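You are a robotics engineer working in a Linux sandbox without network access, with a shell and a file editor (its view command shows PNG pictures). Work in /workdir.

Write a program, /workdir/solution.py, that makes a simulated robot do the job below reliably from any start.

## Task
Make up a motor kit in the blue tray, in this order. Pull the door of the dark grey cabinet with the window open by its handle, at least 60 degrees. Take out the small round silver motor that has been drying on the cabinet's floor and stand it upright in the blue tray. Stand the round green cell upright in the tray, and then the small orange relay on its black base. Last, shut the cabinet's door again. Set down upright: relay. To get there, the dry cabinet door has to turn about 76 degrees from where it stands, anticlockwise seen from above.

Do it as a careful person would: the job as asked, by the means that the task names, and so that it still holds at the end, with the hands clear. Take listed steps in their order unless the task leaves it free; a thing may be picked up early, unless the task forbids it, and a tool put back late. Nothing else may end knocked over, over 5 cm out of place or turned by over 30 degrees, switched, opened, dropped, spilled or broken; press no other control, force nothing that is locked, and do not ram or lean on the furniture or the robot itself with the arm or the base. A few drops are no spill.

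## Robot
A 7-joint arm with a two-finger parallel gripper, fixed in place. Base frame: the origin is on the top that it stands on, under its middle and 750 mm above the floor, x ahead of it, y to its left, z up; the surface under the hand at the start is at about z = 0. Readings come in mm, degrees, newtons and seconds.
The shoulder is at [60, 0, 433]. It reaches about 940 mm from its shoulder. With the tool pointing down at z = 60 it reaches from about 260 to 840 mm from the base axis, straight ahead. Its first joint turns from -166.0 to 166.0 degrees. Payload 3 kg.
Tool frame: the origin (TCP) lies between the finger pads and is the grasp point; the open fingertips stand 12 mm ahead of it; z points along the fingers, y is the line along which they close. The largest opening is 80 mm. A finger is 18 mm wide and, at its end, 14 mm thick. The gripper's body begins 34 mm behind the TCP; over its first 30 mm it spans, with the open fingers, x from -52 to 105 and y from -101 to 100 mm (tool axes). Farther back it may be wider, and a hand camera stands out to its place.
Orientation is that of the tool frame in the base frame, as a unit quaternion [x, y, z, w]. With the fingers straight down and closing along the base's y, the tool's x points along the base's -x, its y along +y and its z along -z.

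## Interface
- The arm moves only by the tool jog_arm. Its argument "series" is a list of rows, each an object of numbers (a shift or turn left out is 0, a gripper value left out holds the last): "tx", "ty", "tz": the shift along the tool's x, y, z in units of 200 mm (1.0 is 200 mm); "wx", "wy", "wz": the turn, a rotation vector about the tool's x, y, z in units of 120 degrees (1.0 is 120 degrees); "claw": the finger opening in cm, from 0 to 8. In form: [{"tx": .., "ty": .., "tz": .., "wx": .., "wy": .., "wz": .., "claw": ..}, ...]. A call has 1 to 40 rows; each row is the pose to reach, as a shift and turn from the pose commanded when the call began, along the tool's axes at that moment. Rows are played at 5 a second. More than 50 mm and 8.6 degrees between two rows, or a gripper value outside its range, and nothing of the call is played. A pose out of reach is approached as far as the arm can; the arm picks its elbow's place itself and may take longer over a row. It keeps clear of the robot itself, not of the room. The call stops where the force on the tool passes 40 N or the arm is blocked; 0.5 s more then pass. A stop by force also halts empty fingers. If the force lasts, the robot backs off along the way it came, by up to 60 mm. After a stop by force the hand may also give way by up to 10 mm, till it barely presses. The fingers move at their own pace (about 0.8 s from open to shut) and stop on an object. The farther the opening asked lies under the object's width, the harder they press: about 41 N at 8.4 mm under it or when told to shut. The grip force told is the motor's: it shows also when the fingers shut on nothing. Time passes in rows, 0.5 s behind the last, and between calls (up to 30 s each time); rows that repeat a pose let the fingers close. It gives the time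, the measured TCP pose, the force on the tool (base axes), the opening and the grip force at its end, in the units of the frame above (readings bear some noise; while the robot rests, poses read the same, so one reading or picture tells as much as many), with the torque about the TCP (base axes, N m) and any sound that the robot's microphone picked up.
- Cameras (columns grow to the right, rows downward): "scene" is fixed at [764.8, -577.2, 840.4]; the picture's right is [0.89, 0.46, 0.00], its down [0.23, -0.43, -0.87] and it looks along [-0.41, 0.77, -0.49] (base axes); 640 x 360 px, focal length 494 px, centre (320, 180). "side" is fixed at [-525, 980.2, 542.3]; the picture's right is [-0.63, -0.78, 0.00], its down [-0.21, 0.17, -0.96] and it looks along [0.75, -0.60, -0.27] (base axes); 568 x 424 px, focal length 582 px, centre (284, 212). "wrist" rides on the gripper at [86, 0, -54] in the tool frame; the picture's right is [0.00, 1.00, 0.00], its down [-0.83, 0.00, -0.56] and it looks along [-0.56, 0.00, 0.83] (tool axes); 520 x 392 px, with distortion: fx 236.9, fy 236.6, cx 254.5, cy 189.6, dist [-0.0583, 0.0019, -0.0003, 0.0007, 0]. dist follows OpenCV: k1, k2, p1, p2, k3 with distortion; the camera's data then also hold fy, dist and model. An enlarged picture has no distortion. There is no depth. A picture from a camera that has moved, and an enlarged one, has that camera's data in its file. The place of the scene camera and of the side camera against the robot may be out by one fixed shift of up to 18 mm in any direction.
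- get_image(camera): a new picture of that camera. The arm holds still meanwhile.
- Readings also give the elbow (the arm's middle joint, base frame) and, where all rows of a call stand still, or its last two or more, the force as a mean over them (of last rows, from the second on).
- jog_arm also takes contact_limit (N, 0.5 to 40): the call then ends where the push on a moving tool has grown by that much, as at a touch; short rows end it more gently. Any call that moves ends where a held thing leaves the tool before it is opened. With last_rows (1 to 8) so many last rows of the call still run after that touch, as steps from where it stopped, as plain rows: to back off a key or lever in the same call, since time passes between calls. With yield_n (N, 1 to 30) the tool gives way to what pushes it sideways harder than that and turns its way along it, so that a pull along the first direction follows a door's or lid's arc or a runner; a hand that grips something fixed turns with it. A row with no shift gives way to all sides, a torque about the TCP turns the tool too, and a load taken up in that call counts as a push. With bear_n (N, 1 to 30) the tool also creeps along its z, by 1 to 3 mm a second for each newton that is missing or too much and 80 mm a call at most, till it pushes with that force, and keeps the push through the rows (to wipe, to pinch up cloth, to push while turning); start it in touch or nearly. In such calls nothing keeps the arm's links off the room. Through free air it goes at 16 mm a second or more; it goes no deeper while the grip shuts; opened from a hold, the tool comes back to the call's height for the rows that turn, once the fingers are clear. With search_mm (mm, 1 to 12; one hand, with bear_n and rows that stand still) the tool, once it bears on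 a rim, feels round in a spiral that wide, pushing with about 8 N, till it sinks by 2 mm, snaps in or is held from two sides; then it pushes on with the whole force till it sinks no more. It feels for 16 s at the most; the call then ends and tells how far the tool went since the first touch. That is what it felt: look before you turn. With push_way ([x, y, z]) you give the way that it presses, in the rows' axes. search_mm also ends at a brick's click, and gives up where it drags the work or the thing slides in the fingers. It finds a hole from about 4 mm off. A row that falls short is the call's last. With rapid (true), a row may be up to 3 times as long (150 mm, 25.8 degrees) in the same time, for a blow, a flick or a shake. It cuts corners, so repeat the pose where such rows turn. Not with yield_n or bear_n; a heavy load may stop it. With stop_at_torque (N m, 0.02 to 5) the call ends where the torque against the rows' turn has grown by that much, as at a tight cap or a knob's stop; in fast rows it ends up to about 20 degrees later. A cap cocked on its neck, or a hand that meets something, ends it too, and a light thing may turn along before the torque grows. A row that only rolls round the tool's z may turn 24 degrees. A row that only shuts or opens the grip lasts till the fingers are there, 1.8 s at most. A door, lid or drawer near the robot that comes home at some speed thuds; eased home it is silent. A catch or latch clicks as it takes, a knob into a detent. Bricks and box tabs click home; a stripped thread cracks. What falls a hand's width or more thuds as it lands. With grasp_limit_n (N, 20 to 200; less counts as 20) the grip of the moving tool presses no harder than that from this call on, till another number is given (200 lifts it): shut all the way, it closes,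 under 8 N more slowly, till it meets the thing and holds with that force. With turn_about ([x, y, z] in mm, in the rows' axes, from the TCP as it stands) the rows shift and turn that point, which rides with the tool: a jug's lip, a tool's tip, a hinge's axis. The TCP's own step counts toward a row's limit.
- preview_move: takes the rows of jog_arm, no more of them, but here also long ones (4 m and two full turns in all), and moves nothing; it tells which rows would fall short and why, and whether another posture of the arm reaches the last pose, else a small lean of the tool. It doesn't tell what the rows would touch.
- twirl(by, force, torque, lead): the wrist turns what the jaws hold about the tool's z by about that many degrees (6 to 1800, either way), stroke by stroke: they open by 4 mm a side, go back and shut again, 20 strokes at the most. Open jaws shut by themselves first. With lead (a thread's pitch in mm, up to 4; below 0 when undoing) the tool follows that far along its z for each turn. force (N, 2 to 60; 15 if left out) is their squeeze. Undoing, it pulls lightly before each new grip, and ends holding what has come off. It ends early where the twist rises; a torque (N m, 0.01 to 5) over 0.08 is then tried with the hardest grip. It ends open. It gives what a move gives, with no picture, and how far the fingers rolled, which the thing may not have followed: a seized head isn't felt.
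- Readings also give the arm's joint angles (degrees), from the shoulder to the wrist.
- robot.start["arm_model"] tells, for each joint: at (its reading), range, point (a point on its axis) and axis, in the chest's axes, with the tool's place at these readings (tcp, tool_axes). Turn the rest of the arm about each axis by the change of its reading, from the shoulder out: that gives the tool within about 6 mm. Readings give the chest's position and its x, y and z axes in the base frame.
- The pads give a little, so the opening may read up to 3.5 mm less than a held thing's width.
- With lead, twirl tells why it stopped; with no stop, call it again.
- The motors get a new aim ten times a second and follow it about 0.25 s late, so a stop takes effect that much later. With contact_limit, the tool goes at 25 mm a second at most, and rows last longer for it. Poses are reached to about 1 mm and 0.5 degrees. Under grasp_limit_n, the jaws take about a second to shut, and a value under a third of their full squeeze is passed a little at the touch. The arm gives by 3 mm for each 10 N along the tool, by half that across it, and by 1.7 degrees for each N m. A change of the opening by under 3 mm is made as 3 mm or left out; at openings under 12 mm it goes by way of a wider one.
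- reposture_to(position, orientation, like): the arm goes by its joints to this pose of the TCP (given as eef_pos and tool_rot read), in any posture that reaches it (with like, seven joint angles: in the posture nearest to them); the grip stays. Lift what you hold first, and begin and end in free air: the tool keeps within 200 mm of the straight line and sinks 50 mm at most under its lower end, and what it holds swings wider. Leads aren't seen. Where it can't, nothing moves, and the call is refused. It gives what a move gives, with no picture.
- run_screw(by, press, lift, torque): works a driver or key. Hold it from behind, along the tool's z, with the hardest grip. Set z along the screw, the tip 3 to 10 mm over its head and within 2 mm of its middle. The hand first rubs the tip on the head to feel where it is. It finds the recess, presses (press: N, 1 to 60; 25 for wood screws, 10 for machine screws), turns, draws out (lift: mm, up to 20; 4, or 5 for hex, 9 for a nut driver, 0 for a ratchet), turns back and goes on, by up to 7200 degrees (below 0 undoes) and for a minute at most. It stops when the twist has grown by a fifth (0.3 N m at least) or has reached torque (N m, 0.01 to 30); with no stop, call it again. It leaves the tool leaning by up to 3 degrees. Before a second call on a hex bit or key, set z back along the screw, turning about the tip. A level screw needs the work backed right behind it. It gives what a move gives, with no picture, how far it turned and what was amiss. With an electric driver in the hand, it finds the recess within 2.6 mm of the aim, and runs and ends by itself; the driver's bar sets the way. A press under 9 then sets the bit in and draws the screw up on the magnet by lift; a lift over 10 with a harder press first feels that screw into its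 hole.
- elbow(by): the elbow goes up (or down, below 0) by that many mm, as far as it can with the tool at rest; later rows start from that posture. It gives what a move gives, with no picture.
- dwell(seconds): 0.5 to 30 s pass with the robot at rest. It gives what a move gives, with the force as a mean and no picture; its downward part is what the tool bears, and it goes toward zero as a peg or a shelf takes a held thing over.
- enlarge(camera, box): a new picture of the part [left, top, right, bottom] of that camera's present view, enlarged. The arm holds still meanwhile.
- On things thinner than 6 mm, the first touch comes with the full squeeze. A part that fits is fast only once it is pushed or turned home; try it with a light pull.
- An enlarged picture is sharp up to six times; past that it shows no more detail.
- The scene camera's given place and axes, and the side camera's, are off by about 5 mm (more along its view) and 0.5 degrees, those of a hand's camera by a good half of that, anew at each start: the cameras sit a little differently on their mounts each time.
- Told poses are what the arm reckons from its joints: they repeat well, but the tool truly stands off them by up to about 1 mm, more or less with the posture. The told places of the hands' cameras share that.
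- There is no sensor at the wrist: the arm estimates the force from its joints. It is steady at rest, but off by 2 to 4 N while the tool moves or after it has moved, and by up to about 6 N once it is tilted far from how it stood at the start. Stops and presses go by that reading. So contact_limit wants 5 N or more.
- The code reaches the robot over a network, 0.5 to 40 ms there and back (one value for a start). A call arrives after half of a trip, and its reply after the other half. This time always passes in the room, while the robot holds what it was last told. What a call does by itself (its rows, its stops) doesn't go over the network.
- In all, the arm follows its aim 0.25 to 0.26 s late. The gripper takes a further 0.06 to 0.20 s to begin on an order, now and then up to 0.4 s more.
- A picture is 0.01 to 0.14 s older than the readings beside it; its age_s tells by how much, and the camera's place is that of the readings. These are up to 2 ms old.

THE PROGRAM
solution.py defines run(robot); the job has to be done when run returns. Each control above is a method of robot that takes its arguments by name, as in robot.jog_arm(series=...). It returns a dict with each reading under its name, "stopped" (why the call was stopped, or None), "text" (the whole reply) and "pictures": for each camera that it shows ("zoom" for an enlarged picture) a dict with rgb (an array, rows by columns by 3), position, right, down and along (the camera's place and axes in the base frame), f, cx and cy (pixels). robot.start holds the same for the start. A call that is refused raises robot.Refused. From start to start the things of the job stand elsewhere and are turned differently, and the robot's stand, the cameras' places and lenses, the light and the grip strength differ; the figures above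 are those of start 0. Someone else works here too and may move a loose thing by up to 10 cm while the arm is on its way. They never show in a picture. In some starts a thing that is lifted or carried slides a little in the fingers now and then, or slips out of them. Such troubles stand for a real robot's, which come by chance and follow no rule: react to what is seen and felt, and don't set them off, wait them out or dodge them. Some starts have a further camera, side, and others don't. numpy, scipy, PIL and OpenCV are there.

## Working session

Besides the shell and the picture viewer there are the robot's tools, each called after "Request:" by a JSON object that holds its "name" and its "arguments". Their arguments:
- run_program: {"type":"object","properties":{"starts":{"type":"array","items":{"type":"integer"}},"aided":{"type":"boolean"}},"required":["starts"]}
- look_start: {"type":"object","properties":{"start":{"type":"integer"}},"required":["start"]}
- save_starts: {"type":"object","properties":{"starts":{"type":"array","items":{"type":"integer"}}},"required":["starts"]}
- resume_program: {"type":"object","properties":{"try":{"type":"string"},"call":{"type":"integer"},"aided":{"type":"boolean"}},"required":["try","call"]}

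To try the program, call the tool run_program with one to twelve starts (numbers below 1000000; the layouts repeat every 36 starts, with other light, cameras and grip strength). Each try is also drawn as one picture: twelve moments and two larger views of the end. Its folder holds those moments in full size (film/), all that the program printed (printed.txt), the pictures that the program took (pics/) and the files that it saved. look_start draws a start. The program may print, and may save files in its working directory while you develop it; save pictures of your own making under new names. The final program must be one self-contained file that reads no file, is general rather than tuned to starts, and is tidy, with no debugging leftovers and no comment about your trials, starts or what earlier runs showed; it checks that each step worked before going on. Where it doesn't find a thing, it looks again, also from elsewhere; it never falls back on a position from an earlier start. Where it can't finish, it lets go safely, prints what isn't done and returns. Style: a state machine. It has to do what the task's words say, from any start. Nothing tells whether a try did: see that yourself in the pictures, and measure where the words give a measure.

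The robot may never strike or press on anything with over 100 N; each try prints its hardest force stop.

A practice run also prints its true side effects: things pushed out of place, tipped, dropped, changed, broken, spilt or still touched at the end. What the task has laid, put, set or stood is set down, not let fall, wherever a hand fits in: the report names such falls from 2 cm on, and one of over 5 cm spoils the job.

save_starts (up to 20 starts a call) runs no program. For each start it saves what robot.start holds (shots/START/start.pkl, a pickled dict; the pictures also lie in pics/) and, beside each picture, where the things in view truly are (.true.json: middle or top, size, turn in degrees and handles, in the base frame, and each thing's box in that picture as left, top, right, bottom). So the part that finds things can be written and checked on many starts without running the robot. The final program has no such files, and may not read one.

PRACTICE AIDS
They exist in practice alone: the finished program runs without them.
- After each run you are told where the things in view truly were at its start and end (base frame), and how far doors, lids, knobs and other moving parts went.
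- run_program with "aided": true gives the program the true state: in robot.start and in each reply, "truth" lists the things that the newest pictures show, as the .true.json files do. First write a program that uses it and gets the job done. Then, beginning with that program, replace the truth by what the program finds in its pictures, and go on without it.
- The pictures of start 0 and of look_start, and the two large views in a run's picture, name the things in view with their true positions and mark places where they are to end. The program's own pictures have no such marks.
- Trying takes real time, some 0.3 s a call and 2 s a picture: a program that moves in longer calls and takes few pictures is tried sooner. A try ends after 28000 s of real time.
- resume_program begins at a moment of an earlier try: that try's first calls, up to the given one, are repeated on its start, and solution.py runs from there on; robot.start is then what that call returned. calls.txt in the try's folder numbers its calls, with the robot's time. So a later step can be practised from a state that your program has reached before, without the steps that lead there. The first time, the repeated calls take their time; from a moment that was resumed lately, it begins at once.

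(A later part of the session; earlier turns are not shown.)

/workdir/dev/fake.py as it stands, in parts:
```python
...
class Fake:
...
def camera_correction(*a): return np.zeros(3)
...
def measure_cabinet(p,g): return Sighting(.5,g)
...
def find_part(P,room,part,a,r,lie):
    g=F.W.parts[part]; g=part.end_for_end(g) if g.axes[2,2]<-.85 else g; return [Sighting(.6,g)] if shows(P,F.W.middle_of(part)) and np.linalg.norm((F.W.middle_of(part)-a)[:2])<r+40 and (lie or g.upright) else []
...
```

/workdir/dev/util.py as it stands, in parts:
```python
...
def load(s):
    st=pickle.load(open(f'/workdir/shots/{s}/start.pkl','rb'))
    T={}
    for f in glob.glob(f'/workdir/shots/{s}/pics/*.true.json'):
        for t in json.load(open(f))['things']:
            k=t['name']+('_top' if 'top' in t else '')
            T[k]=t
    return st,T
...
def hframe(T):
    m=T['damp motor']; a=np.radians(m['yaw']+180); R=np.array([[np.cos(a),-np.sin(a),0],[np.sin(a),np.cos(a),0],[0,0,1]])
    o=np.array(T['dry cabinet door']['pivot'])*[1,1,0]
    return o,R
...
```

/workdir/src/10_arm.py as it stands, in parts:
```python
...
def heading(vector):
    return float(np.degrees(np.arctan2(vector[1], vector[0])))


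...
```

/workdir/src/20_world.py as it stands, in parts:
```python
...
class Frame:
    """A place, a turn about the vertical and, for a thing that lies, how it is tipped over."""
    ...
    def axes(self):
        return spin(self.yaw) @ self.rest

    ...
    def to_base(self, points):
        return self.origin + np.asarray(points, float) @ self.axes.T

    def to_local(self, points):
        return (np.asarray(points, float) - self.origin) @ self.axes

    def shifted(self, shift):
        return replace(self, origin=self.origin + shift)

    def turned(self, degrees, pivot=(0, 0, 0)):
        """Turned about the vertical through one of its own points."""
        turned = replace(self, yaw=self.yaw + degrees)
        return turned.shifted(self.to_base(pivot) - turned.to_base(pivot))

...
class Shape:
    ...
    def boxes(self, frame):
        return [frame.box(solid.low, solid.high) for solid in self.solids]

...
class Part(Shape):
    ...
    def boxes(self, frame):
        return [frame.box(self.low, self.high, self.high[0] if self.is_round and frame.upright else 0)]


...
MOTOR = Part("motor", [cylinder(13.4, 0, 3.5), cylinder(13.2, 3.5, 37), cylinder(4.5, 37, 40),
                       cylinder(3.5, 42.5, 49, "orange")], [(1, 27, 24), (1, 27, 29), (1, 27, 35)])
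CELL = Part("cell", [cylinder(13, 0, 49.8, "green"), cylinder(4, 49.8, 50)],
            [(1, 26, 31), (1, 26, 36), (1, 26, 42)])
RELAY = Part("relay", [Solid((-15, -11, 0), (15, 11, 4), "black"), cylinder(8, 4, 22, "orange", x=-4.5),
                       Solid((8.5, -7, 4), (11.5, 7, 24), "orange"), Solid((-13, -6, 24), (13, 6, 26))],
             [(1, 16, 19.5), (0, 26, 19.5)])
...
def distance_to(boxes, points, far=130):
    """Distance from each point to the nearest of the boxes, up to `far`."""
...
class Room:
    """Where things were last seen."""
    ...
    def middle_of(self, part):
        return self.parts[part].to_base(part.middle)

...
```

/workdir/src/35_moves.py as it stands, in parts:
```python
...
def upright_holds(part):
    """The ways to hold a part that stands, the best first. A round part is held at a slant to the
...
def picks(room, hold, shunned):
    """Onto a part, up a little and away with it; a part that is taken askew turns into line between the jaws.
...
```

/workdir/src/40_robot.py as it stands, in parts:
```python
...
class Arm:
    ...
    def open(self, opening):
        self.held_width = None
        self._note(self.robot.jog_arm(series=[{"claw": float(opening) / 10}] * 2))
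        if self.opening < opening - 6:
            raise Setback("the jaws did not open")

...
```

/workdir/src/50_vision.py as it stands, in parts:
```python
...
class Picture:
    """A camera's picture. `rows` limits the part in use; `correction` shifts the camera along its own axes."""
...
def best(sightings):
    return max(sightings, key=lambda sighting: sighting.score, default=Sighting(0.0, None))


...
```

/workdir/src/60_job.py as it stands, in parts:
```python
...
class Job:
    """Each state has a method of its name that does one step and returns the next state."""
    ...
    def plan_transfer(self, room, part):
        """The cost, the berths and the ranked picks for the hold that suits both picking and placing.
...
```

View /workdir/runs/024_start4999/film.png

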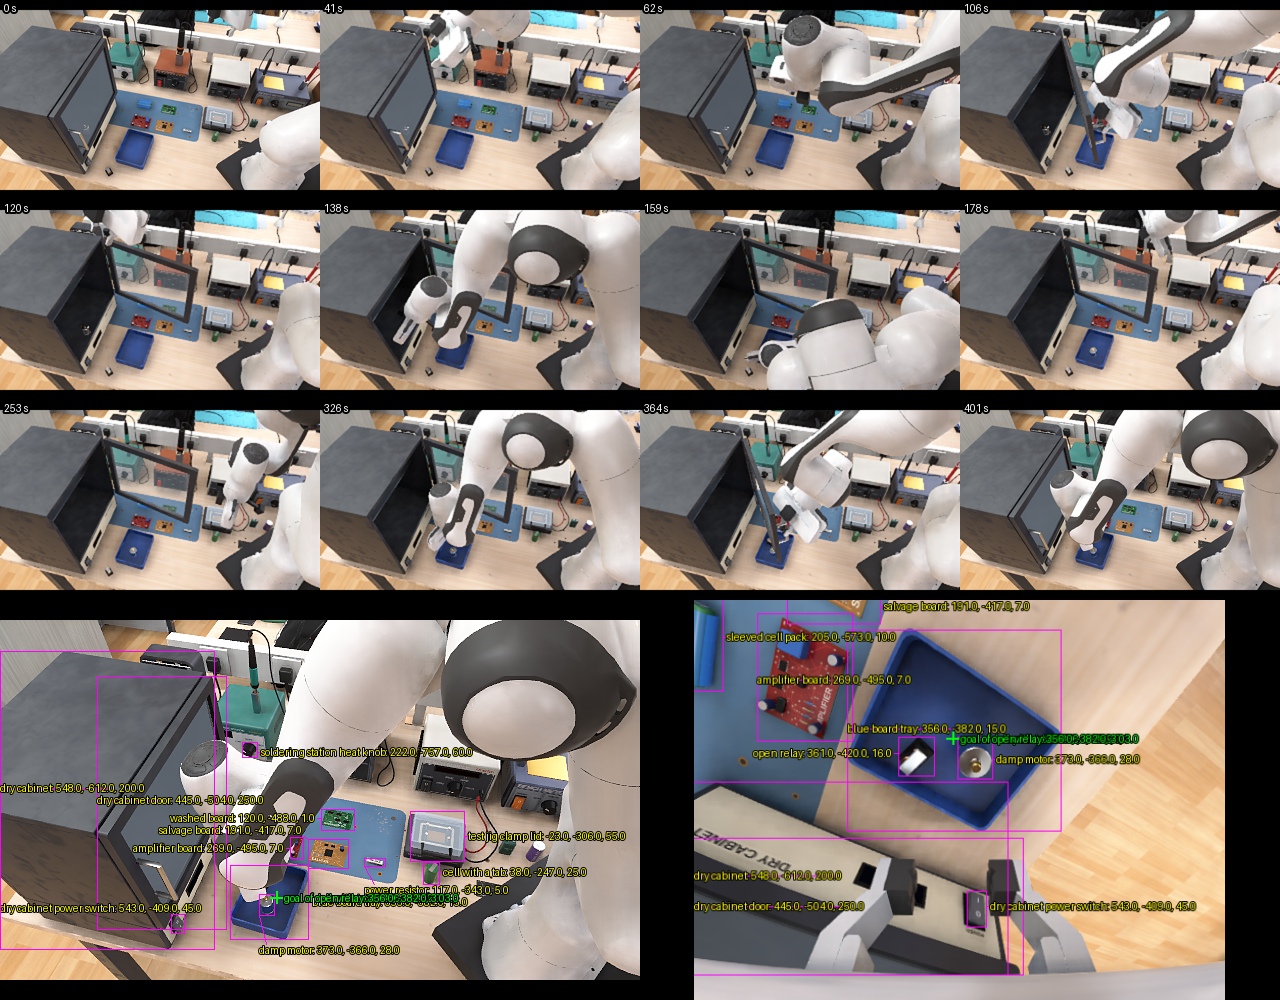

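```bash
cd /workdir; cut -c1-150 runs/024_start4999/calls.txt | sed -n 55,125p; ls runs/024_start4999/pics | grep png; cat src/30_plan.py
```

```text
55 185.1 s reposture_to
56 185.1 s get_image
57 185.1 s enlarge
58 217.0 s jog_arm
59 220.1 s reposture_to
60 221.4 s reposture_to
61 221.5 s get_image
62 253.4 s jog_arm
63 254.7 s reposture_to
64 255.9 s reposture_to
65 255.9 s get_image
66 287.8 s jog_arm
67 291.2 s reposture_to
68 292.5 s reposture_to
69 293.9 s reposture_to
70 295.4 s reposture_to
71 296.8 s reposture_to
72 299.1 s reposture_to
73 301.4 s reposture_to
74 301.4 s get_image
75 306.0 s jog_arm
76 312.9 s reposture_to
77 312.9 s get_image
78 316.4 s jog_arm
79 317.7 s jog_arm
80 319.8 s jog_arm
81 326.0 s jog_arm
82 326.0 s get_image
83 333.2 s jog_arm
84 334.3 s jog_arm
85 335.7 s jog_arm
86 336.8 s jog_arm
87 338.7 s jog_arm
88 339.9 s reposture_to
89 339.9 s get_image
90 344.8 s jog_arm
91 347.4 s reposture_to
92 349.6 s reposture_to
93 351.8 s reposture_to
94 353.1 s reposture_to
95 355.6 s jog_arm
96 356.9 s jog_arm
97 358.6 s jog_arm
98 360.3 s jog_arm
99 362.0 s jog_arm
100 363.7 s jog_arm
101 365.5 s jog_arm
102 367.2 s jog_arm
103 368.9 s jog_arm
104 369.8 s jog_arm
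105 370.7 s jog_arm
106 371.6 s jog_arm
107 372.5 s jog_arm
108 373.4 s jog_arm
109 374.3 s jog_arm
110 375.2 s jog_arm
111 376.1 s jog_arm
112 377.0 s jog_arm
113 377.9 s jog_arm
114 378.8 s jog_arm
115 379.7 s jog_arm
116 381.5 s jog_arm
117 383.0 s jog_arm
118 384.3 s reposture_to
119 385.3 s reposture_to
120 387.4 s reposture_to
121 389.6 s reposture_to
122 389.6 s get_image
123 399.9 s reposture_to
124 401.3 s reposture_to
125 401.3 s get_image
000_scene.png
000_side.png
000_wrist.png
003_wrist.png
007_wrist.png
011_wrist.png
014_wrist.png
039_wrist.png
044_wrist.png
050_wrist.png
060_wrist.png
068_wrist.png
071_wrist.png
072_zoom.png
077_wrist.png
082_wrist.png
092_wrist.png
096_wrist.png
102_wrist.png
109_wrist.png
145_wrist.png
148_wrist.png
# --------------------------------------------------------------------------
# Planning
# --------------------------------------------------------------------------

# Clearance of links, hand, fingers and load in mm: the least accepted, enough, and in travel.
LEAST_GAP = np.array([7.0, 4.0, 1.5, 3.0])
AMPLE_GAP = np.array([50.0, 22.0, 9.0, 15.0])
TRAVEL_GAP = np.array([25.0, 15.0, 12.0, 18.0])
# The robot stops when its forearm comes near its own column, so that needs more.
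OWN_GUARD = 22.0
LINKS, HAND = slice(0, 1), slice(1, 4)


@dataclass
class Setting:
    """What the arm has to clear, the jaws' opening, a load's spheres in the tool frame and how much less
    clearance than usual will do for the hand. In travel the tool keeps under the ceiling and out of the fences."""
    boxes: list
    opening: float
    load: np.ndarray = None
    slack: float = 0.0
    ceiling: float = np.inf
    fences: tuple = ()


@dataclass
class Option:
    """Tool poses to be followed, what they are for and, once planned, the postures at their ends."""
    poses: list
    cost: float = 0.0
    choice: object = None
    posture: np.ndarray = None
    last_posture: np.ndarray = None


def between(a, b, count):
    """`count` poses on the straight way from pose a, left out, to pose b."""
    turn = Rotation.from_matrix(a[1].T @ b[1]).as_rotvec()
    shares = np.arange(1, count + 1) / count
    turns = a[1] @ Rotation.from_rotvec(shares[:, None] * turn).as_matrix()
    return [(a[0] + (b[0] - a[0]) * share, axes) for share, axes in zip(shares, turns)]


def turn_between(a, b):
    return np.degrees(Rotation.from_matrix(a[1].T @ b[1]).magnitude())


def alike(a, b):
    return np.linalg.norm(a[0] - b[0]) < 7 and turn_between(a, b) < 18


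def slide(places, axes):
    """Poses with fixed axes through the places, three to each leg."""
    legs = [np.linspace(a, b, 4)[1:] for a, b in zip(places, places[1:])]
    return [(place, axes) for place in np.vstack([places[0], *legs])]


def crowding(gaps, of=HAND):
    """Cost of clearances: 10 for each that is just acceptable."""
    return 10 * (np.clip((AMPLE_GAP[of] - gaps) / (AMPLE_GAP[of] - LEAST_GAP[of]), 0, None) ** 2).sum(axis=-1)


def hand_costs(gaps):
    return np.where((gaps >= LEAST_GAP[HAND]).all(axis=-1), crowding(gaps), np.inf)


def hand_gaps(place, axes, setting):
    """Clearances of hand, fingers and load at tool poses."""
    gaps = np.full((*place.shape[:-1], 3), 1e3)
    for column, balls in enumerate((np.array(HAND_SPHERES, float), finger_spheres(setting.opening), setting.load)):
        if balls is not None:
            centres = place[..., None, :] + balls[:, :3] @ axes.swapaxes(-1, -2)
            gaps[..., column] = (distance_to(setting.boxes + OWN_COLUMN, centres) - balls[:, 3]).min(axis=-1)
    return gaps + setting.slack


def stacked(options):
    """The places and the axes of all the Options' poses, as two arrays."""
    return (np.array([[pose[k] for pose in option.poses] for option in options]) for k in (0, 1))


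def room_costs(options, settings):
    """What the hand's clearance costs along each of the Options; infinite where it has no room."""
    places, axes = stacked(options)
    gaps, fits = np.full((len(options), 3), 1e3), np.ones(len(options), bool)
    for _, steps in groupby(range(len(settings)), lambda k: id(settings[k])):
        steps = list(steps)
        along = hand_gaps(places[fits][:, steps], axes[fits][:, steps], settings[steps[0]])
        gaps[fits] = np.minimum(gaps[fits], along.min(axis=1))
        fits = hand_costs(gaps) < np.inf
        if not fits.any():
            break
    return hand_costs(gaps)


def shortlist(options, settings):
    """The Options that leave room for the hand, cheapest first, with that room counted into their cost."""
    costs = room_costs(options, settings) if options else []
    kept = [replace(option, cost=option.cost + cost) for option, cost in zip(options, costs) if cost < np.inf]
    return sorted(kept, key=lambda option: option.cost)


def distinct(ranked, count):
    """The first of the ranked Options whose postures differ from each other."""
    kept = []
    for option in ranked:
        if len(kept) < count and all(np.abs(option.posture - other.posture).max() > 25 for other in kept):
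            kept.append(option)
    return kept


class Planner:
    """Picks postures and ways that keep the arm, the hand and its load clear."""

    WEIGHTS = np.array([1.0, 1.0, 0.8, 0.8, 0.5, 0.5, 0.3])

    def __init__(self, kinematics):
        self.arm = kinematics
        self.random = np.random.default_rng(0)

    def link_gaps(self, centres, radii, setting):
        forearm = slice(-len(LINK_SPHERES[5] + LINK_SPHERES[6]), None)
        own = distance_to(OWN_COLUMN, centres[:, forearm], far=160) - radii[forearm] - OWN_GUARD
        return np.minimum((distance_to(setting.boxes, centres) - radii).min(axis=1), own.min(axis=1))

    def gaps(self, q, setting):
        """Clearances of links, hand, fingers and load: from the Setting's boxes, then from the bench's clutter."""
        centres, radii, place, axes = self.arm.spheres(q)
        return np.column_stack([gaps for each in (setting, replace(setting, boxes=BENCH_CLUTTER))
                                for gaps in (self.link_gaps(centres, radii, each), hand_gaps(place, axes, each))])

    def rank(self, options, settings, current, onward=False):
        """The Options that can be followed, with postures, best first. Each step has its Setting.
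        They begin in any posture, or `onward` from the current one."""
        options, ranked, size = shortlist(options, settings), [], 300 if onward else 36
        for first in range(0, len(options), size):
            batch = options[first:first + size]
            if ranked and ranked[0].cost < batch[0].cost + 3:
                break
            ranked += self._followable(batch, settings, current, onward)
            ranked.sort(key=lambda option: option.cost)
        return ranked

    def _followable(self, options, settings, current, onward):
        """Tries scattered postures for the Options, then more round the most promising ones."""
        places, axes = stacked(options)
        owner = np.arange(len(options) if onward else 500) % len(options)
        start = np.tile(current, (len(owner), 1)) if onward else self._guesses(places[owner, 0], axes[owner, 0])
        found = []
        for spread in (0,) if onward else (25, 10, 0):
            if not onward:
                start, miss = self.arm.track(start, places[owner, 0], axes[owner, 0],
                                             rounds=8, damping=1e-3, limited=True)
                start, owner = start[miss < 0.5], owner[miss < 0.5]
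                if not len(start):
                    break
            costs, excess, end = self._route_costs(start, places[owner], axes[owner], settings)
            costs += [options[n].cost for n in owner] + 0.025 * np.linalg.norm((start - current) * self.WEIGHTS, axis=1)
            found += [replace(options[owner[n]], cost=costs[n], posture=start[n], last_posture=end[n])
                      for n in np.flatnonzero(excess <= 0)]
            kept = np.argsort(costs + 2 * excess.clip(0))[:24].repeat(4)
            start, owner = start[kept] + self.random.normal(0, spread, (len(kept), 7)), owner[kept]
        return found

    def _guesses(self, place, axes):
        """Rough postures for the poses, with the elbow swung about the line from shoulder to wrist."""
        count = len(place)
        reach = place - WRIST_LENGTH * axes[:, :, 2] - self.arm.shoulder
        length = np.linalg.norm(reach, axis=1)
        bend = np.arccos(np.clip(length / ARM_LENGTH, 0, 1))
        raised = np.column_stack([np.arctan2(reach[:, 1], reach[:, 0]), np.arccos(reach[:, 2] / length) - bend - 0.25])
        swivel = reach / length[:, None] * self.random.normal(0, 1.0, (count, 1))
        upper, elbow = Rotation.from_rotvec(swivel) * Rotation.from_euler("ZY", raised), 2 * bend + 0.45
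        lower = (upper * Rotation.from_rotvec(elbow[:, None] * [0, 1, 0])).inv() * Rotation.from_matrix(axes)
        shoulder, wrist = (turn.as_euler("ZYZ", degrees=True) for turn in (upper, lower))
        for joints, mirrored in ((shoulder, (np.abs(shoulder[:, 2]) > 90) ^ (self.random.random(count) < 0.15)),
                                 (wrist, (wrist[:, 1] < 50) & (self.random.random(count) < 0.5))):
            joints[mirrored] = joints[mirrored] * [1, -1, 1] + [180, 0, 180]
        middle = (self.arm.low + self.arm.high) / 2
        return middle + wrap(np.column_stack([shoulder, np.degrees(elbow), wrist]) - middle)

    def _route_costs(self, q, places, axes, settings):
        """Follows the poses as the arm would. Gives the cost of the links' clearance, joint stops and
        joint speed, how far these overstep what is allowed, and the last posture."""
        gap, margin = np.full(len(q), 1e3), np.full(len(q), 1e3)
        jump, miss, lean = np.zeros(len(q)), np.zeros(len(q)), np.zeros(len(q))
        strides = np.maximum(1, np.linalg.norm(np.diff(places, axis=1, prepend=places[:, :1]), axis=2) / 25)
        for k, setting in enumerate(settings):
            moved, error = self.arm.track(q, places[:, k], axes[:, k])
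            jump = np.maximum(jump, np.abs(moved - q).max(axis=1) / strides[:, k])
            miss, q = np.maximum(miss, error), moved
            gap = np.minimum(gap, self.link_gaps(*self.arm.spheres(q)[:2], setting))
            margin = np.minimum(margin, self.arm.margin(q))
            lean = np.maximum(lean, np.abs(np.sin(np.radians(q[:, 1])) * np.sin(np.radians(q[:, 2]))))
        cost = (crowding(gap[:, None], LINKS) + 8 * np.clip(1 - margin / 20, 0, None) ** 2
                + 0.05 * np.clip(jump - 6, 0, None) ** 2 + 5 * lean ** 2)
        return cost, np.max([LEAST_GAP[0] - gap, -margin, miss - 1, jump - 22], axis=0), q

    def way(self, start, goal, setting):
        """Postures that lead from start to goal through free air, or None."""
        ends = list(zip((start, goal), self.gaps(np.array([start, goal]), setting)))

        def clear(a, b):
            return self._leg_is_clear(a, b, setting, ends)

        if clear(start, goal):
            return [goal]
        for spread, count in ((150, 150), (450, 600)):
            corners = self._search(np.vstack([start, goal, self._waypoints(setting, ends, spread, count)]), clear)
            if corners is not None:
                way = [start]
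                while len(corners):
                    far = next(k for k in reversed(range(len(corners))) if k == 0 or clear(way[-1], corners[k]))
                    way.append(corners[far])
                    corners = corners[far + 1:]
                return way[1:]
        return None

    def _search(self, nodes, clear, neighbours=14):
        """The shortest clear chain of nodes from the first to the second. Legs are checked when they come up."""
        lengths = cdist(nodes * self.WEIGHTS, nodes * self.WEIGHTS)
        near = lengths.argsort(axis=1).argsort(axis=1) <= neighbours
        near[:2] = True
        lengths = np.where(near | near.T, lengths ** 1.3, 0)
        graph, checked = csr_matrix(lengths), set()
        for _ in range(500):
            towards = dijkstra(graph, indices=1, return_predecessors=True)[1]
            if towards[0] < 0:
                break
            chain = [0]
            while chain[-1] != 1:
                chain.append(towards[chain[-1]])
            for a, b in zip(chain, chain[1:]):
                if (a, b) not in checked and not clear(nodes[a], nodes[b]):
                    graph[a, b] = graph[b, a] = np.inf
                    break
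                checked.add((a, b))
            else:
                return nodes[chain[1:]]
        return None

    def _is_free(self, q, setting, ends):
        """Which postures keep the clearance for travel; near the way's ends their own is enough."""
        need = np.tile(TRAVEL_GAP, 2)
        for end, gaps in ends:
            need = np.minimum(need, gaps - 2 + 0.3 * np.linalg.norm((q - end) * self.WEIGHTS, axis=1, keepdims=True))
        place = self.arm.forward(q)[0]
        inside = distance_to(setting.fences, place) > 0 if setting.fences else True
        return (self.gaps(q, setting) >= need).all(axis=1) & (place[:, 2] < setting.ceiling) & inside

    def _leg_is_clear(self, a, b, setting, ends):
        length = np.linalg.norm((b - a) * self.WEIGHTS)
        return all(self._is_free(np.linspace(a, b, 3 + int(length / spacing)), setting, ends).all()
                   for spacing in (9.0, 1.5))

    def _waypoints(self, setting, ends, spread, count):
        """Free postures beside the direct way, with the tool shifted by up to about `spread` mm."""
        (start, _), (goal, _) = ends
        share = np.clip(self.random.uniform(-0.4, 1.4, (5 * count, 1)), 0, 1)
        scale = self.random.uniform(0.05, 1, (len(share), 1))
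        q = start + share * (goal - start)
        place, axes, _ = self.arm.forward(q)
        place += spread * scale * self.random.normal([0, 0, 0.6], 0.5, place.shape)
        place[:, 2] = np.minimum(place[:, 2], setting.ceiling - self.random.uniform(20, 90, len(q)))
        q, _ = self.arm.track(q, place, axes, rounds=6, damping=1e-2, limited=True)
        q += spread / 20 * scale * self.random.normal(size=q.shape)
        return q[self._is_free(q, setting, ends) & (self.arm.margin(q) > 4)][:count]
```

```bash
cd /workdir; cat src/10_arm.py src/40_robot.py; cat > /tmp/h.py <<'EOF'
import sys; sys.argv=['x']; __name__='m'
exec(open('/workdir/dev/fake.py').read())
np.set_printoptions(suppress=True,precision=1,linewidth=200)
for n in range(36):
    F=Fake(n,'plain'); W=F.W
    print(n,'base',W.cabinet.to_local(np.zeros(3))[:2],'yaw %.0f'%W.cabinet.yaw,[(p.name,W.parts[p].origin[:2].round(),W.cabinet.to_local(W.parts[p].origin)[:2].round(),'gap %.0f'%(distance_to(W.boxes(without=p),W.middle_of(p)[None]+[0,0,20])[0]-13)) for p in (CELL,RELAY)])
EOF
OMP_NUM_THREADS=1 timeout 300 python /tmp/h.py 2>&1 | sed 's/array//g' | cut -c1-250
```

```text
# --------------------------------------------------------------------------
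# Geometry helpers
# --------------------------------------------------------------------------

UP = np.array([0.0, 0.0, 1.0])


def spin(degrees):
    """Rotation about the vertical."""
    c, s = np.cos(np.radians(degrees)), np.sin(np.radians(degrees))
    return np.array([[c, -s, 0.0], [s, c, 0.0], [0.0, 0.0, 1.0]])


def tipped(degrees):
    """Rotation that tips the vertical over towards x."""
    return Rotation.from_euler("y", degrees, degrees=True).as_matrix()


def unit(vector):
    return vector / np.linalg.norm(vector)


def heading(vector):
    return float(np.degrees(np.arctan2(vector[1], vector[0])))


def wrap(degrees, period=360.0):
    return (degrees + period / 2) % period - period / 2


def hand(yaw, tilt=0.0):
    """Tool axes with level jaws. The camera looks towards `yaw`; the fingers
    point down, swung towards `yaw` by `tilt` (away from it when negative)."""
    c, s = np.cos(np.radians(tilt)), np.sin(np.radians(tilt))
    return spin(yaw) @ np.array([[-c, 0.0, s], [0.0, 1.0, 0.0], [-s, 0.0, -c]])


def chain(a, b, radius, count):
    return [(*p, radius) for p in np.linspace(a, b, count)]


# --------------------------------------------------------------------------
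# The arm's kinematics and shape
# --------------------------------------------------------------------------

# From the shoulder to the wrist with the arm stretched, and from the wrist to the TCP.
ARM_LENGTH, WRIST_LENGTH = 720.0, 210.0
# Spheres (x, y, z, radius) round each link, from the shoulder, all joints at zero.
LINK_SPHERES = {
    2: chain((0, 0, 130), (0, 0, 200), 64, 2),
    3: chain((0, 0, 230), (40, 30, 285), 60, 2) + chain((82, 15, 316), (82, 55, 316), 57, 2),
    4: chain((82, -15, 316), (82, -55, 316), 57, 2) + chain((40, -30, 350), (0, 0, 410), 60, 2),
    5: chain((0, 0, 440), (0, 10, 495), 58, 2) + chain((0, 55, 545), (0, 85, 640), 40, 4)
    + chain((0, 35, 700), (0, 80, 700), 55, 2),
    6: chain((0, -5, 700), (-45, -5, 700), 50, 2) + chain((-88, 0, 665), (-88, 0, 735), 48, 3),
}
# Spheres round the hand, in the tool frame.
HAND_SPHERES = (
    [(0, 0, -135, 48), (0, 0, -110, 42), (0, -50, -125, 30), (0, -70, -122, 24), (0, 85, -100, 20)]
    + chain((0, -86, -54), (0, 86, -54), 20, 11) + chain((0, -80, -76), (0, 80, -76), 26, 7)
    + chain((-41, -14, -62), (-41, 14, -62), 15, 2) + chain((-41, -14, -82), (-41, 14, -82), 15, 2)
    + chain((40, 0, -90), (70, 0, -74), 10, 3) + [(91, 0, -60, 21)]
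)
FINGERTIP = 12.0
# Spheres round one finger, y counted outwards from its pad.
FINGER_SPHERES = [(-3, 7, 5, 7.5), (3, 7, 5, 7.5), (0, 8, -6, 10), (0, 13, -18, 11), (0, 16, -30, 12)]


class Kinematics:
    """Forward and inverse kinematics for batches of postures (degrees, mm)."""

    def __init__(self, start):
        model = start["arm_model"]
        chest, axes = np.array(start["chest position"]), np.array(start["chest axes"])
        self.low, self.high = np.array(model["range"], float).T
        self.points = chest + np.array(model["point"]) @ axes
        self.axes = np.array(model["axis"]) @ axes
        self.axes /= np.linalg.norm(self.axes, axis=1, keepdims=True)
        self.tcp = chest + np.array(model["tcp"]) @ axes
        self.tool = Rotation.from_matrix((np.array(model["tool_axes"]) @ axes).T).as_matrix()
        self._rebase(-np.array(model["at"]))
        self.shoulder = self.points[0]

    def _rebase(self, change):
        """Re-express the model at zero joint readings."""
        self.cross = np.cross(np.eye(3)[None], self.axes[:, None, :])
        turns, shifts = (part[0] for part in self._links(change[None]))
        self.points = np.einsum("jab,jb->ja", turns, self.points) + shifts
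        self.axes = np.einsum("jab,jb->ja", turns, self.axes)
        self.tcp, self.tool = turns[6] @ self.tcp + shifts[6], turns[6] @ self.tool
        self.cross = np.cross(np.eye(3)[None], self.axes[:, None, :])

    def _links(self, q):
        a = np.radians(q)[:, :, None, None]
        turns = np.eye(3) + np.sin(a) * self.cross + (1 - np.cos(a)) * (self.cross @ self.cross)
        shifts = self.points - (turns @ self.points[:, :, None])[..., 0]
        for j in range(1, 7):
            shifts[:, j] = shifts[:, j - 1] + (turns[:, j - 1] @ shifts[:, j, :, None])[..., 0]
            turns[:, j] = turns[:, j - 1] @ turns[:, j]
        return turns, shifts

    def forward(self, q):
        """Tool places, tool axes and Jacobians (metres, radians)."""
        turns, shifts = self._links(np.atleast_2d(q))
        place = turns[:, 6] @ self.tcp + shifts[:, 6]
        points = (turns @ self.points[:, :, None])[..., 0] + shifts
        axes = (turns @ self.axes[:, :, None])[..., 0]
        jacobian = np.concatenate([np.cross(axes, place[:, None] - points) / 1000, axes], axis=2)
        return place, turns[:, 6] @ self.tool, jacobian.transpose(0, 2, 1)

    def track(self, q, place, axes, rounds=3, damping=1e-5, limited=False):
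        """Least joint motion to the poses, as the arm makes it; also the miss in mm."""
        q = np.array(np.atleast_2d(q), float)
        for done in range(rounds + 1):
            p, r, jacobian = self.forward(q)
            turn = Rotation.from_matrix(axes @ r.transpose(0, 2, 1)).as_rotvec()
            error = np.concatenate([(place - p) / 1000, turn], axis=1)
            if done == rounds:
                return q, np.linalg.norm(error * [1000, 1000, 1000, 200, 200, 200], axis=1)
            back = jacobian.transpose(0, 2, 1)
            step = np.degrees(back @ np.linalg.solve(jacobian @ back + damping * np.eye(6), error[..., None]))[..., 0]
            q += step / np.maximum(1, np.abs(step).max(axis=1, keepdims=True) / 25)
            if limited:
                q = np.clip(q, self.low + 2, self.high - 2)

    def margin(self, q):
        """Degrees left to the nearest joint stop."""
        return np.minimum(q - self.low, self.high - q).min(axis=-1)

    def spheres(self, q):
        """Centres and radii of the link spheres, with the tool poses."""
        turns, shifts = self._links(np.atleast_2d(q))
        centres, radii = [], []
        for link, balls in LINK_SPHERES.items():
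            balls = np.array(balls, float)
            local = balls[:, :3] + self.shoulder
            centres.append(local @ turns[:, link - 1].transpose(0, 2, 1) + shifts[:, link - 1, None])
            radii.append(balls[:, 3])
        place = turns[:, 6] @ self.tcp + shifts[:, 6]
        return np.concatenate(centres, axis=1), np.concatenate(radii), place, turns[:, 6] @ self.tool


def finger_spheres(opening):
    one = np.array(FINGER_SPHERES, float) + [0, opening / 2, 0, 0]
    return np.vstack([one, one * [1, -1, 1, 1]])


# --------------------------------------------------------------------------
# Driving the robot
# --------------------------------------------------------------------------

class Setback(Exception):
    """A step did not work out."""


class NoRoom(Setback):
    """The arm has no way to where it should go, and has stayed where it was."""


class Arm:
    """The robot's controls, in poses of the base frame."""

    def __init__(self, robot):
        self.robot = robot
        self.kinematics = Kinematics(robot.start)
        self.planner = Planner(self.kinematics)
        self.held_width = None
        self._note(robot.start)

    def _note(self, reply):
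        self.place = np.array(reply["eef_pos"], float)
        self.axes = Rotation.from_quat(reply["tool_rot"]).as_matrix()
        self.joints = np.array(reply["joint angles"], float)
        self.force = np.array(reply["contact_force"], float)
        self.opening = reply["opening"]
        text = reply.get("text", "")
        self.stopped = reply.get("stopped") or ("its way is out of reach" if "out of reach" in text else None)
        self.clicked = "click" in text
        if self.held_width and self.opening < self.held_width - 7:
            self.held_width = None
            raise Setback("what the jaws held has slipped")

    @property
    def pose(self):
        return self.place, self.axes

    def follow(self, poses, origin=None, **options):
        """Plays poses as rows, counted from `origin` or else the measured pose. False if stopped."""
        place, axes = origin or self.pose
        rows = []
        for goal_place, goal_axes in poses:
            shift = axes.T @ (goal_place - place) / 200
            turn = Rotation.from_matrix(axes.T @ goal_axes).as_rotvec(degrees=True) / 120
            rows.append(dict(zip(("tx", "ty", "tz", "wx", "wy", "wz"), map(float, (*shift, *turn)))))
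        self._note(self.robot.jog_arm(series=rows, **options))
        return not self.stopped

    def trace(self, poses, step=12.0, **options):
        """Straight from pose to pose, at most `step` mm to a row. False if stopped."""
        rows = [self.pose]
        for place, axes in poses:
            turn = turn_between(rows[-1], (place, axes))
            rows += between(rows[-1], (place, axes), 1 + int(max(np.linalg.norm(place - rows[-1][0]) / step, turn / 5)))
        rows = rows[1:] + rows[-1:]
        return all(self.follow(rows[k:k + 40], **options) for k in range(0, len(rows), 40))

    def move(self, *poses, **options):
        """Like trace, for moves that should touch nothing."""
        if not self.trace(poses, **options):
            raise Setback(f"the hand was stopped ({self.stopped})")

    def feel_down(self, place):
        """Slowly down to the place, or till something bears the hand's load. True at a touch."""
        touches = []
        while len(touches) < 5 and not self.trace([(place, self.axes)], step=1.5, contact_limit=6):
            if touches and abs(touches[-1] - self.place[2]) < 2:
                break
            touches.append(self.place[2])
            self.trace([(self.place + 3 * UP, self.axes)], step=2)
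        return bool(self.stopped)

    def open(self, opening):
        self.held_width = None
        self._note(self.robot.jog_arm(series=[{"claw": float(opening) / 10}] * 2))
        if self.opening < opening - 6:
            raise Setback("the jaws did not open")

    def grip(self, width):
        """Shuts the jaws on a thing of that width, and watches from then on that it stays."""
        self._note(self.robot.jog_arm(series=[{"claw": 0.0}] * 2))
        if not -5 < self.opening - width < 9:
            raise Setback(f"the jaws shut to {self.opening:.0f} mm, not to {width:.0f} mm")
        self.held_width = width

    def rank(self, options, settings, onward=False):
        return self.planner.rank(options, settings, self.joints, onward)

    def begin(self, ranked, *settings):
        """Travels to the beginning of the first of the ranked Options that has a free way, and returns it.
        Later Settings are only used if the earlier ones leave no way."""
        for setting, option in product(settings, distinct(ranked, 4)):
            way = self.planner.way(self.joints, option.posture, setting)
            if way:
                for corner in way:
                    self._travel(corner)
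                return option
        raise NoRoom("there is no free way for the arm" if ranked else "the arm has no room there")

    def _travel(self, goal):
        """To a posture, in hops short enough to stay on the planned way, and gently with a load."""
        hop = 15 if self.held_width else 45
        count = 1 + int(np.linalg.norm((goal - self.joints) * Planner.WEIGHTS) / hop)
        for q in np.linspace(self.joints, goal, count + 1)[1:]:
            (place,), (axes,), _ = self.kinematics.forward(q)
            try:
                self._note(self.robot.reposture_to(position=place.tolist(), like=q.tolist(),
                                                   orientation=Rotation.from_matrix(axes).as_quat().tolist()))
            except self.robot.Refused:
                places, turns, _ = self.kinematics.forward(np.linspace(self.joints, q, 5)[1:])
                self.move(*zip(places, turns))
            if self.stopped or np.abs(self.joints - q).max() > 25:
                raise Setback(f"the arm did not get along its way ({self.stopped or 'it took another posture'})")


0 base [-669.6  222.7] yaw 45 [('cell', ([345., 320.]), ([-199.,  205.]), 'gap 37'), ('relay', ([412., 278.]), ([-182.,  128.]), 'gap 53')]
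1 base [-669.6  222.7] yaw 45 [('cell', ([195., 250.]), ([-355.,  262.]), 'gap 42'), ('relay', ([236., 344.]), ([-260.,  299.]), 'gap 48')]
2 base [-669.6  222.7] yaw 45 [('cell', ([241., 268.]), ([-310.,  242.]), 'gap 90'), ('relay', ([472., 362.]), ([-80., 145.]), 'gap 73')]
3 base [-720.5  222.7] yaw 45 [('cell', ([440., 310.]), ([-190.,  131.]), 'gap 93'), ('relay', ([242., 375.]), ([-284.,  317.]), 'gap 38')]
4 base [-670.  223.] yaw 0 [('cell', ([403., 136.]), ([-267.,  359.]), 'gap 96'), ('relay', ([232., 115.]), ([-438.,  338.]), 'gap 72')]
5 base [-670.  223.] yaw -0 [('cell', ([ 623., -101.]), ([-47., 122.]), 'gap 42'), ('relay', ([276., 100.]), ([-394.,  323.]), 'gap 115')]
6 base [-669.6  222.7] yaw 45 [('cell', ([127., 296.]), ([-371.,  342.]), 'gap 62'), ('relay', ([469., 357.]), ([-86., 144.]), 'gap 56')]
7 base [-669.6  222.7] yaw 45 [('cell', ([194., 331.]), ([-298.,  320.]), 'gap 55'), ('relay', ([260., 286.]), ([-284.,  241.]), 'gap 54')]
8 base [-670.  223.] yaw 0 [('cell', ([266., 119.]), ([-404.,  342.]), 'gap 104'), ('relay', ([620., 137.]), ([-50., 360.]), 'gap 41')]
9 base [-770.   222.7] yaw 45 [('cell', ([329., 142.]), ([-437.,   91.]), 'gap 22'), ('relay', ([264., 245.]), ([-410.,  209.]), 'gap 96')]
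10 base [-669.6  222.7] yaw 45 [('cell', ([314., 192.]), ([-312.,  136.]), 'gap 77'), ('relay', ([243., 267.]), ([-309.,  240.]), 'gap 77')]
11 base [-720.  223.] yaw 0 [('cell', ([459.,  34.]), ([-261.,  257.]), 'gap 48'), ('relay', ([265., 122.]), ([-455.,  345.]), 'gap 104')]
12 base [-770.   222.7] yaw -45 [('cell', ([ 407., -527.]), ([-110.,  138.]), 'gap 64'), ('relay', ([ 260., -142.]), ([-486.,  306.]), 'gap 99')]
13 base [-770.   222.7] yaw -45 [('cell', ([ 235., -204.]), ([-460.,  245.]), 'gap 92'), ('relay', ([ 429., -251.]), ([-289.,  349.]), 'gap 73')]
14 base [-770.  223.] yaw 0 [('cell', ([315.,  48.]), ([-455.,  271.]), 'gap 90'), ('relay', ([406., 125.]), ([-364.,  348.]), 'gap 93')]
15 base [-669.6  222.7] yaw -45 [('cell', ([  92., -274.]), ([-411.,   94.]), 'gap 33'), ('relay', ([ 103., -192.]), ([-461.,  160.]), 'gap 38')]
16 base [-770.   222.7] yaw -45 [('cell', ([ 107., -497.]), ([-343.,  -53.]), 'gap 48'), ('relay', ([ 245., -207.]), ([-450.,  250.]), 'gap 103')]
17 base [-770.   222.7] yaw -45 [('cell', ([ 154., -506.]), ([-303.,  -26.]), 'gap 88'), ('relay', ([ 212., -177.]), ([-495.,  247.]), 'gap 60')]
18 base [-669.6  222.7] yaw 45 [('cell', ([411., 467.]), ([-49., 262.]), 'gap 43'), ('relay', ([364., 223.]), ([-255.,  123.]), 'gap 95')]
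19 base [-770.   222.7] yaw -45 [('cell', ([ 301., -289.]), ([-353.,  231.]), 'gap 114'), ('relay', ([ 180., -216.]), ([-490.,  197.]), 'gap 67')]
20 base [-770.   222.7] yaw -45 [('cell', ([ 210., -245.]), ([-448.,  198.]), 'gap 105'), ('relay', ([ 319., -435.]), ([-237.,  141.]), 'gap 73')]
21 base [-670.  223.] yaw 0 [('cell', ([353.,  85.]), ([-317.,  308.]), 'gap 46'), ('relay', ([289.,  56.]), ([-381.,  279.]), 'gap 44')]
22 base [-770.  223.] yaw -0 [('cell', ([307.,  78.]), ([-463.,  301.]), 'gap 117'), ('relay', ([378., -68.]), ([-392.,  155.]), 'gap 96')]
23 base [-669.6  222.7] yaw 45 [('cell', ([395.,  83.]), ([-332.,    2.]), 'gap 59'), ('relay', ([165., 269.]), ([-363.,  296.]), 'gap 41')]
24 base [-670.  223.] yaw -0 [('cell', ([ 209., -135.]), ([-461.,   88.]), 'gap 19'), ('relay', ([311., -31.]), ([-359.,  192.]), 'gap 110')]
25 base [-770.  223.] yaw -0 [('cell', ([282.,  20.]), ([-488.,  243.]), 'gap 24'), ('relay', ([286.,  69.]), ([-484.,  292.]), 'gap 23')]
26 base [-770.   222.7] yaw 45 [('cell', ([280., 218.]), ([-418.,  179.]), 'gap 99'), ('relay', ([217., 327.]), ([-385.,  301.]), 'gap 100')]
27 base [-620.  223.] yaw 0 [('cell', ([331., -33.]), ([-289.,  190.]), 'gap 73'), ('relay', ([348., 120.]), ([-272.,  343.]), 'gap 53')]
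28 base [-720.5  222.7] yaw 45 [('cell', ([242., 126.]), ([-460.,  141.]), 'gap 71'), ('relay', ([368., 273.]), ([-267.,  156.]), 'gap 115')]
29 base [-770.   222.7] yaw 45 [('cell', ([345., 464.]), ([-198.,  307.]), 'gap 40'), ('relay', ([258., 169.]), ([-468.,  160.]), 'gap 92')]
30 base [-770.   222.7] yaw 45 [('cell', ([256., 274.]), ([-395.,  235.]), 'gap 107'), ('relay', ([375., 335.]), ([-268.,  194.]), 'gap 62')]
31 base [-669.6  222.7] yaw -45 [('cell', ([  38., -247.]), ([-468.,   75.]), 'gap 8'), ('relay', ([ 491., -349.]), ([-76., 323.]), 'gap 35')]
32 base [-770.   222.7] yaw 45 [('cell', ([265., 351.]), ([-334.,  284.]), 'gap 63'), ('relay', ([194., 292.]), ([-426.,  292.]), 'gap 66')]
33 base [-720.  223.] yaw -0 [('cell', ([496., -95.]), ([-224.,  128.]), 'gap 80'), ('relay', ([245.,  93.]), ([-475.,  316.]), 'gap 85')]
34 base [-770.   222.7] yaw 45 [('cell', ([372., 156.]), ([-397.,   70.]), 'gap 20'), ('relay', ([203., 285.]), ([-425.,  281.]), 'gap 73')]
35 base [-670.  223.] yaw -0 [('cell', ([356., -15.]), ([-314.,  208.]), 'gap 92'), ('relay', ([287.,  84.]), ([-383.,  307.]), 'gap 95')]
```

View /workdir/runs/024_start4999/pics/072_zoom.png

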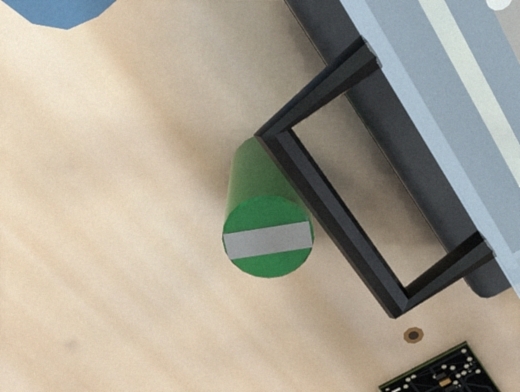

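View /workdir/runs/024_start4999/pics/077_wrist.png

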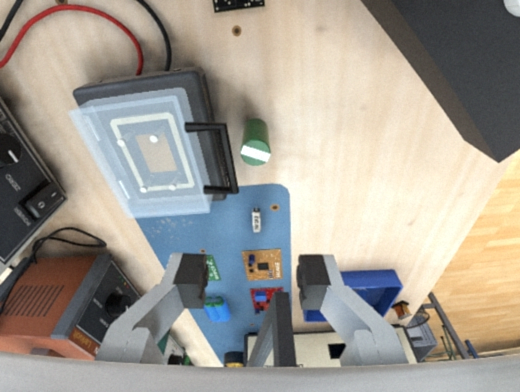

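```bash
cd /workdir; cat > /tmp/h.py <<'EOF'
import sys,json; sys.argv=['x']; __name__='m'
exec(open('/workdir/dev/fake.py').read())
np.set_printoptions(suppress=True,precision=1,linewidth=200)
F=Fake(31,'plain'); j=Job(F); W=F.W
for d in ((0,0),(0,-2),(0,-4),(0,-6),(0,3),(4,0),(-4,0)):
    j.room=room=Room(W.cabinet,76,W.tray,dict(W.parts)); room.parts[MOTOR]=Frame(np.array([373.,-366,3]))
    room.parts[CELL]=W.parts[CELL].shifted(W.cabinet.axes@[*d,0])
    t=time.time(); c,b,r=j.plan_transfer(room,CELL)
    print(d,'cost %.0f'%c,len(r),r and (r[0].choice[0].place,round(r[0].choice[0].lean),r[0].choice[1],r[0].posture),'%.0fs'%(time.time()-t),flush=True)
    print('    hand-room picks:',sum(len(o) for h in upright_holds(CELL) for o,s in picks(room,h,[])))
EOF
OMP_NUM_THREADS=1 timeout 500 python /tmp/h.py 2>&1 | sed 's/array//g' | cut -c1-250 &
cat > /tmp/g.py <<'EOF'
exec(open('/workdir/dev/v.py').read())
import json
from PIL import Image
def P(n,rows=250,corr=(0,0,0)):
    d=json.load(open(f'/workdir/runs/024_start4999/pics/{n}.json')); d['rgb']=np.array(Image.open(f'/workdir/runs/024_start4999/pics/{n}.png').convert('RGB')); return d
print({k:v for k,v in P('003_wrist').items() if k!='rgb'})
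EOF
python /tmp/g.py; wait
```

```text
{'position': [100.6, -293.6, 608.0], 'right': [0.4677, 0.8839, -0.0032], 'down': [0.6017, -0.3158, 0.7337], 'along': [0.6475, -0.3451, -0.6795], 'f': 236.9, 'cx': 254.5, 'cy': 189.6, 'fy': 236.6, 'dist': [-0.0583, 0.0019, -0.0003, 0.0007, 0], 'model': 'radial', 'age_s': 0.046}
(0, 0) cost 48 253 (([ 0.,  0., 31.]), 10, 24, ([-108.1,   20. ,    5.3,  159.6, -142.1,   10.5,  -10.1])) 7s
    hand-room picks: 42
(0, -2) cost 51 246 (([ 0.,  0., 31.]), 10, 24, ([ -97.8,   20.2,   -3. ,  158.5, -139.5,    8.3, -180.2])) 6s
    hand-room picks: 41
(0, -4) cost 56 245 (([ 0.,  0., 31.]), 10, 24, ([-109.1,   20.1,    5.5,  159.2, -141.7,   10.4,  -11.3])) 6s
    hand-room picks: 31
(0, -6) cost 71 221 (([ 0.,  0., 31.]), 20, 24, ([ -69.5,   20.1,  -18.7,  161.5, -141.1,   15.8, -164.3])) 4s
    hand-room picks: 22
(0, 3) cost 46 218 (([ 0.,  0., 31.]), 10, 24, ([-108.3,   19.9,    5.9,  160. , -142. ,   10.9,  -10. ])) 5s
    hand-room picks: 54
(4, 0) cost 47 277 (([ 0.,  0., 31.]), 10, 24, ([ -95.6,   20.3,   -4.1,  158.3, -139. ,    8. ,    0.7])) 7s
    hand-room picks: 53
(-4, 0) cost 49 220 (([ 0.,  0., 31.]), 10, 24, ([-110. ,   19.9,    6.3,  160. , -142.7,   10.9,  -10.6])) 4s
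    hand-room picks: 34
```

```bash
cd /workdir; cat > /tmp/g.py <<'EOF'
import sys; sys.argv=['x']
exec(open('/workdir/dev/v.py').read())
import json
from util import load,hframe
from PIL import Image
np.set_printoptions(suppress=True,precision=1,linewidth=200)
def P(n):
    d=json.load(open(f'/workdir/runs/024_start4999/pics/{n}.json')); d['rgb']=np.array(Image.open(f'/workdir/runs/024_start4999/pics/{n}.png').convert('RGB')); return d
st,T=load(31); o,R=hframe(T); true=Frame(o,heading(R[:,0])); print('true',true.origin,true.yaw)
c=camera_correction(Picture(P('003_wrist')),80); print('corr',c)
for d in (0,3,-3):
    s=measure_cabinet(Picture(P('007_wrist'),250,c),true.shifted([10*d,5*d,0]).turned(d)); print('%.2f'%s.score,s.frame.origin,s.frame.yaw,'jig point error',s.frame.to_local(true.to_base((-468,75,0)))-[-468,75,0])
room=Room(s.frame,76)
for n,rows in (('014_wrist',250),('068_wrist',250),('072_zoom',None),('077_wrist',250),('082_wrist',250)):
    r=best(find_part([Picture(P(n),rows,c)],room,CELL,np.array([38,-247,25]),20,False)); print(n,'%.2f'%r.score,r.frame and (r.frame.origin,room.cabinet.to_local(r.frame.origin)))
EOF
OMP_NUM_THREADS=1 python /tmp/g.py; head -16 runs/024_start4999/calls.txt
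```

```text
true [ 316. -631.    0.] -45.000000000000014
corr [ 1.   0.8 -4.4]
0.41 [ 317.2 -628.7    0. ] -45.30000000000001 jig point error [ 0.4 -4.9  0. ]
0.41 [ 317.1 -628.7    0. ] -45.30000000000001 jig point error [ 0.5 -4.8  0. ]
0.41 [ 317.1 -628.9    0. ] -45.30000000000001 jig point error [ 0.3 -4.7  0. ]
014_wrist 0.43 (array([  37.3, -244.1,    0. ]), array([-470.3,   71.8,    0. ]))
068_wrist 0.44 (array([  38.5, -246.3,    0. ]), array([-468. ,   71.1,    0. ]))
072_zoom 0.55 (array([  37. , -247.1,    0. ]), array([-468.4,   69.5,    0. ]))
077_wrist 0.55 (array([  39. , -246.8,    0. ]), array([-467.3,   71.1,    0. ]))
082_wrist 0.52 (array([  38.6, -246.6,    0. ]), array([-467.6,   71. ,    0. ]))
1 18.9 s reposture_to
2 18.9 s get_image
3 41.2 s reposture_to
4 43.0 s reposture_to
5 43.0 s get_image
6 45.5 s reposture_to
7 47.5 s reposture_to
8 47.5 s get_image
9 61.6 s reposture_to
10 61.6 s get_image
11 93.2 s jog_arm
12 95.4 s reposture_to
13 97.1 s reposture_to
14 99.5 s jog_arm
15 100.8 s jog_arm
16 102.5 s jog_arm
```

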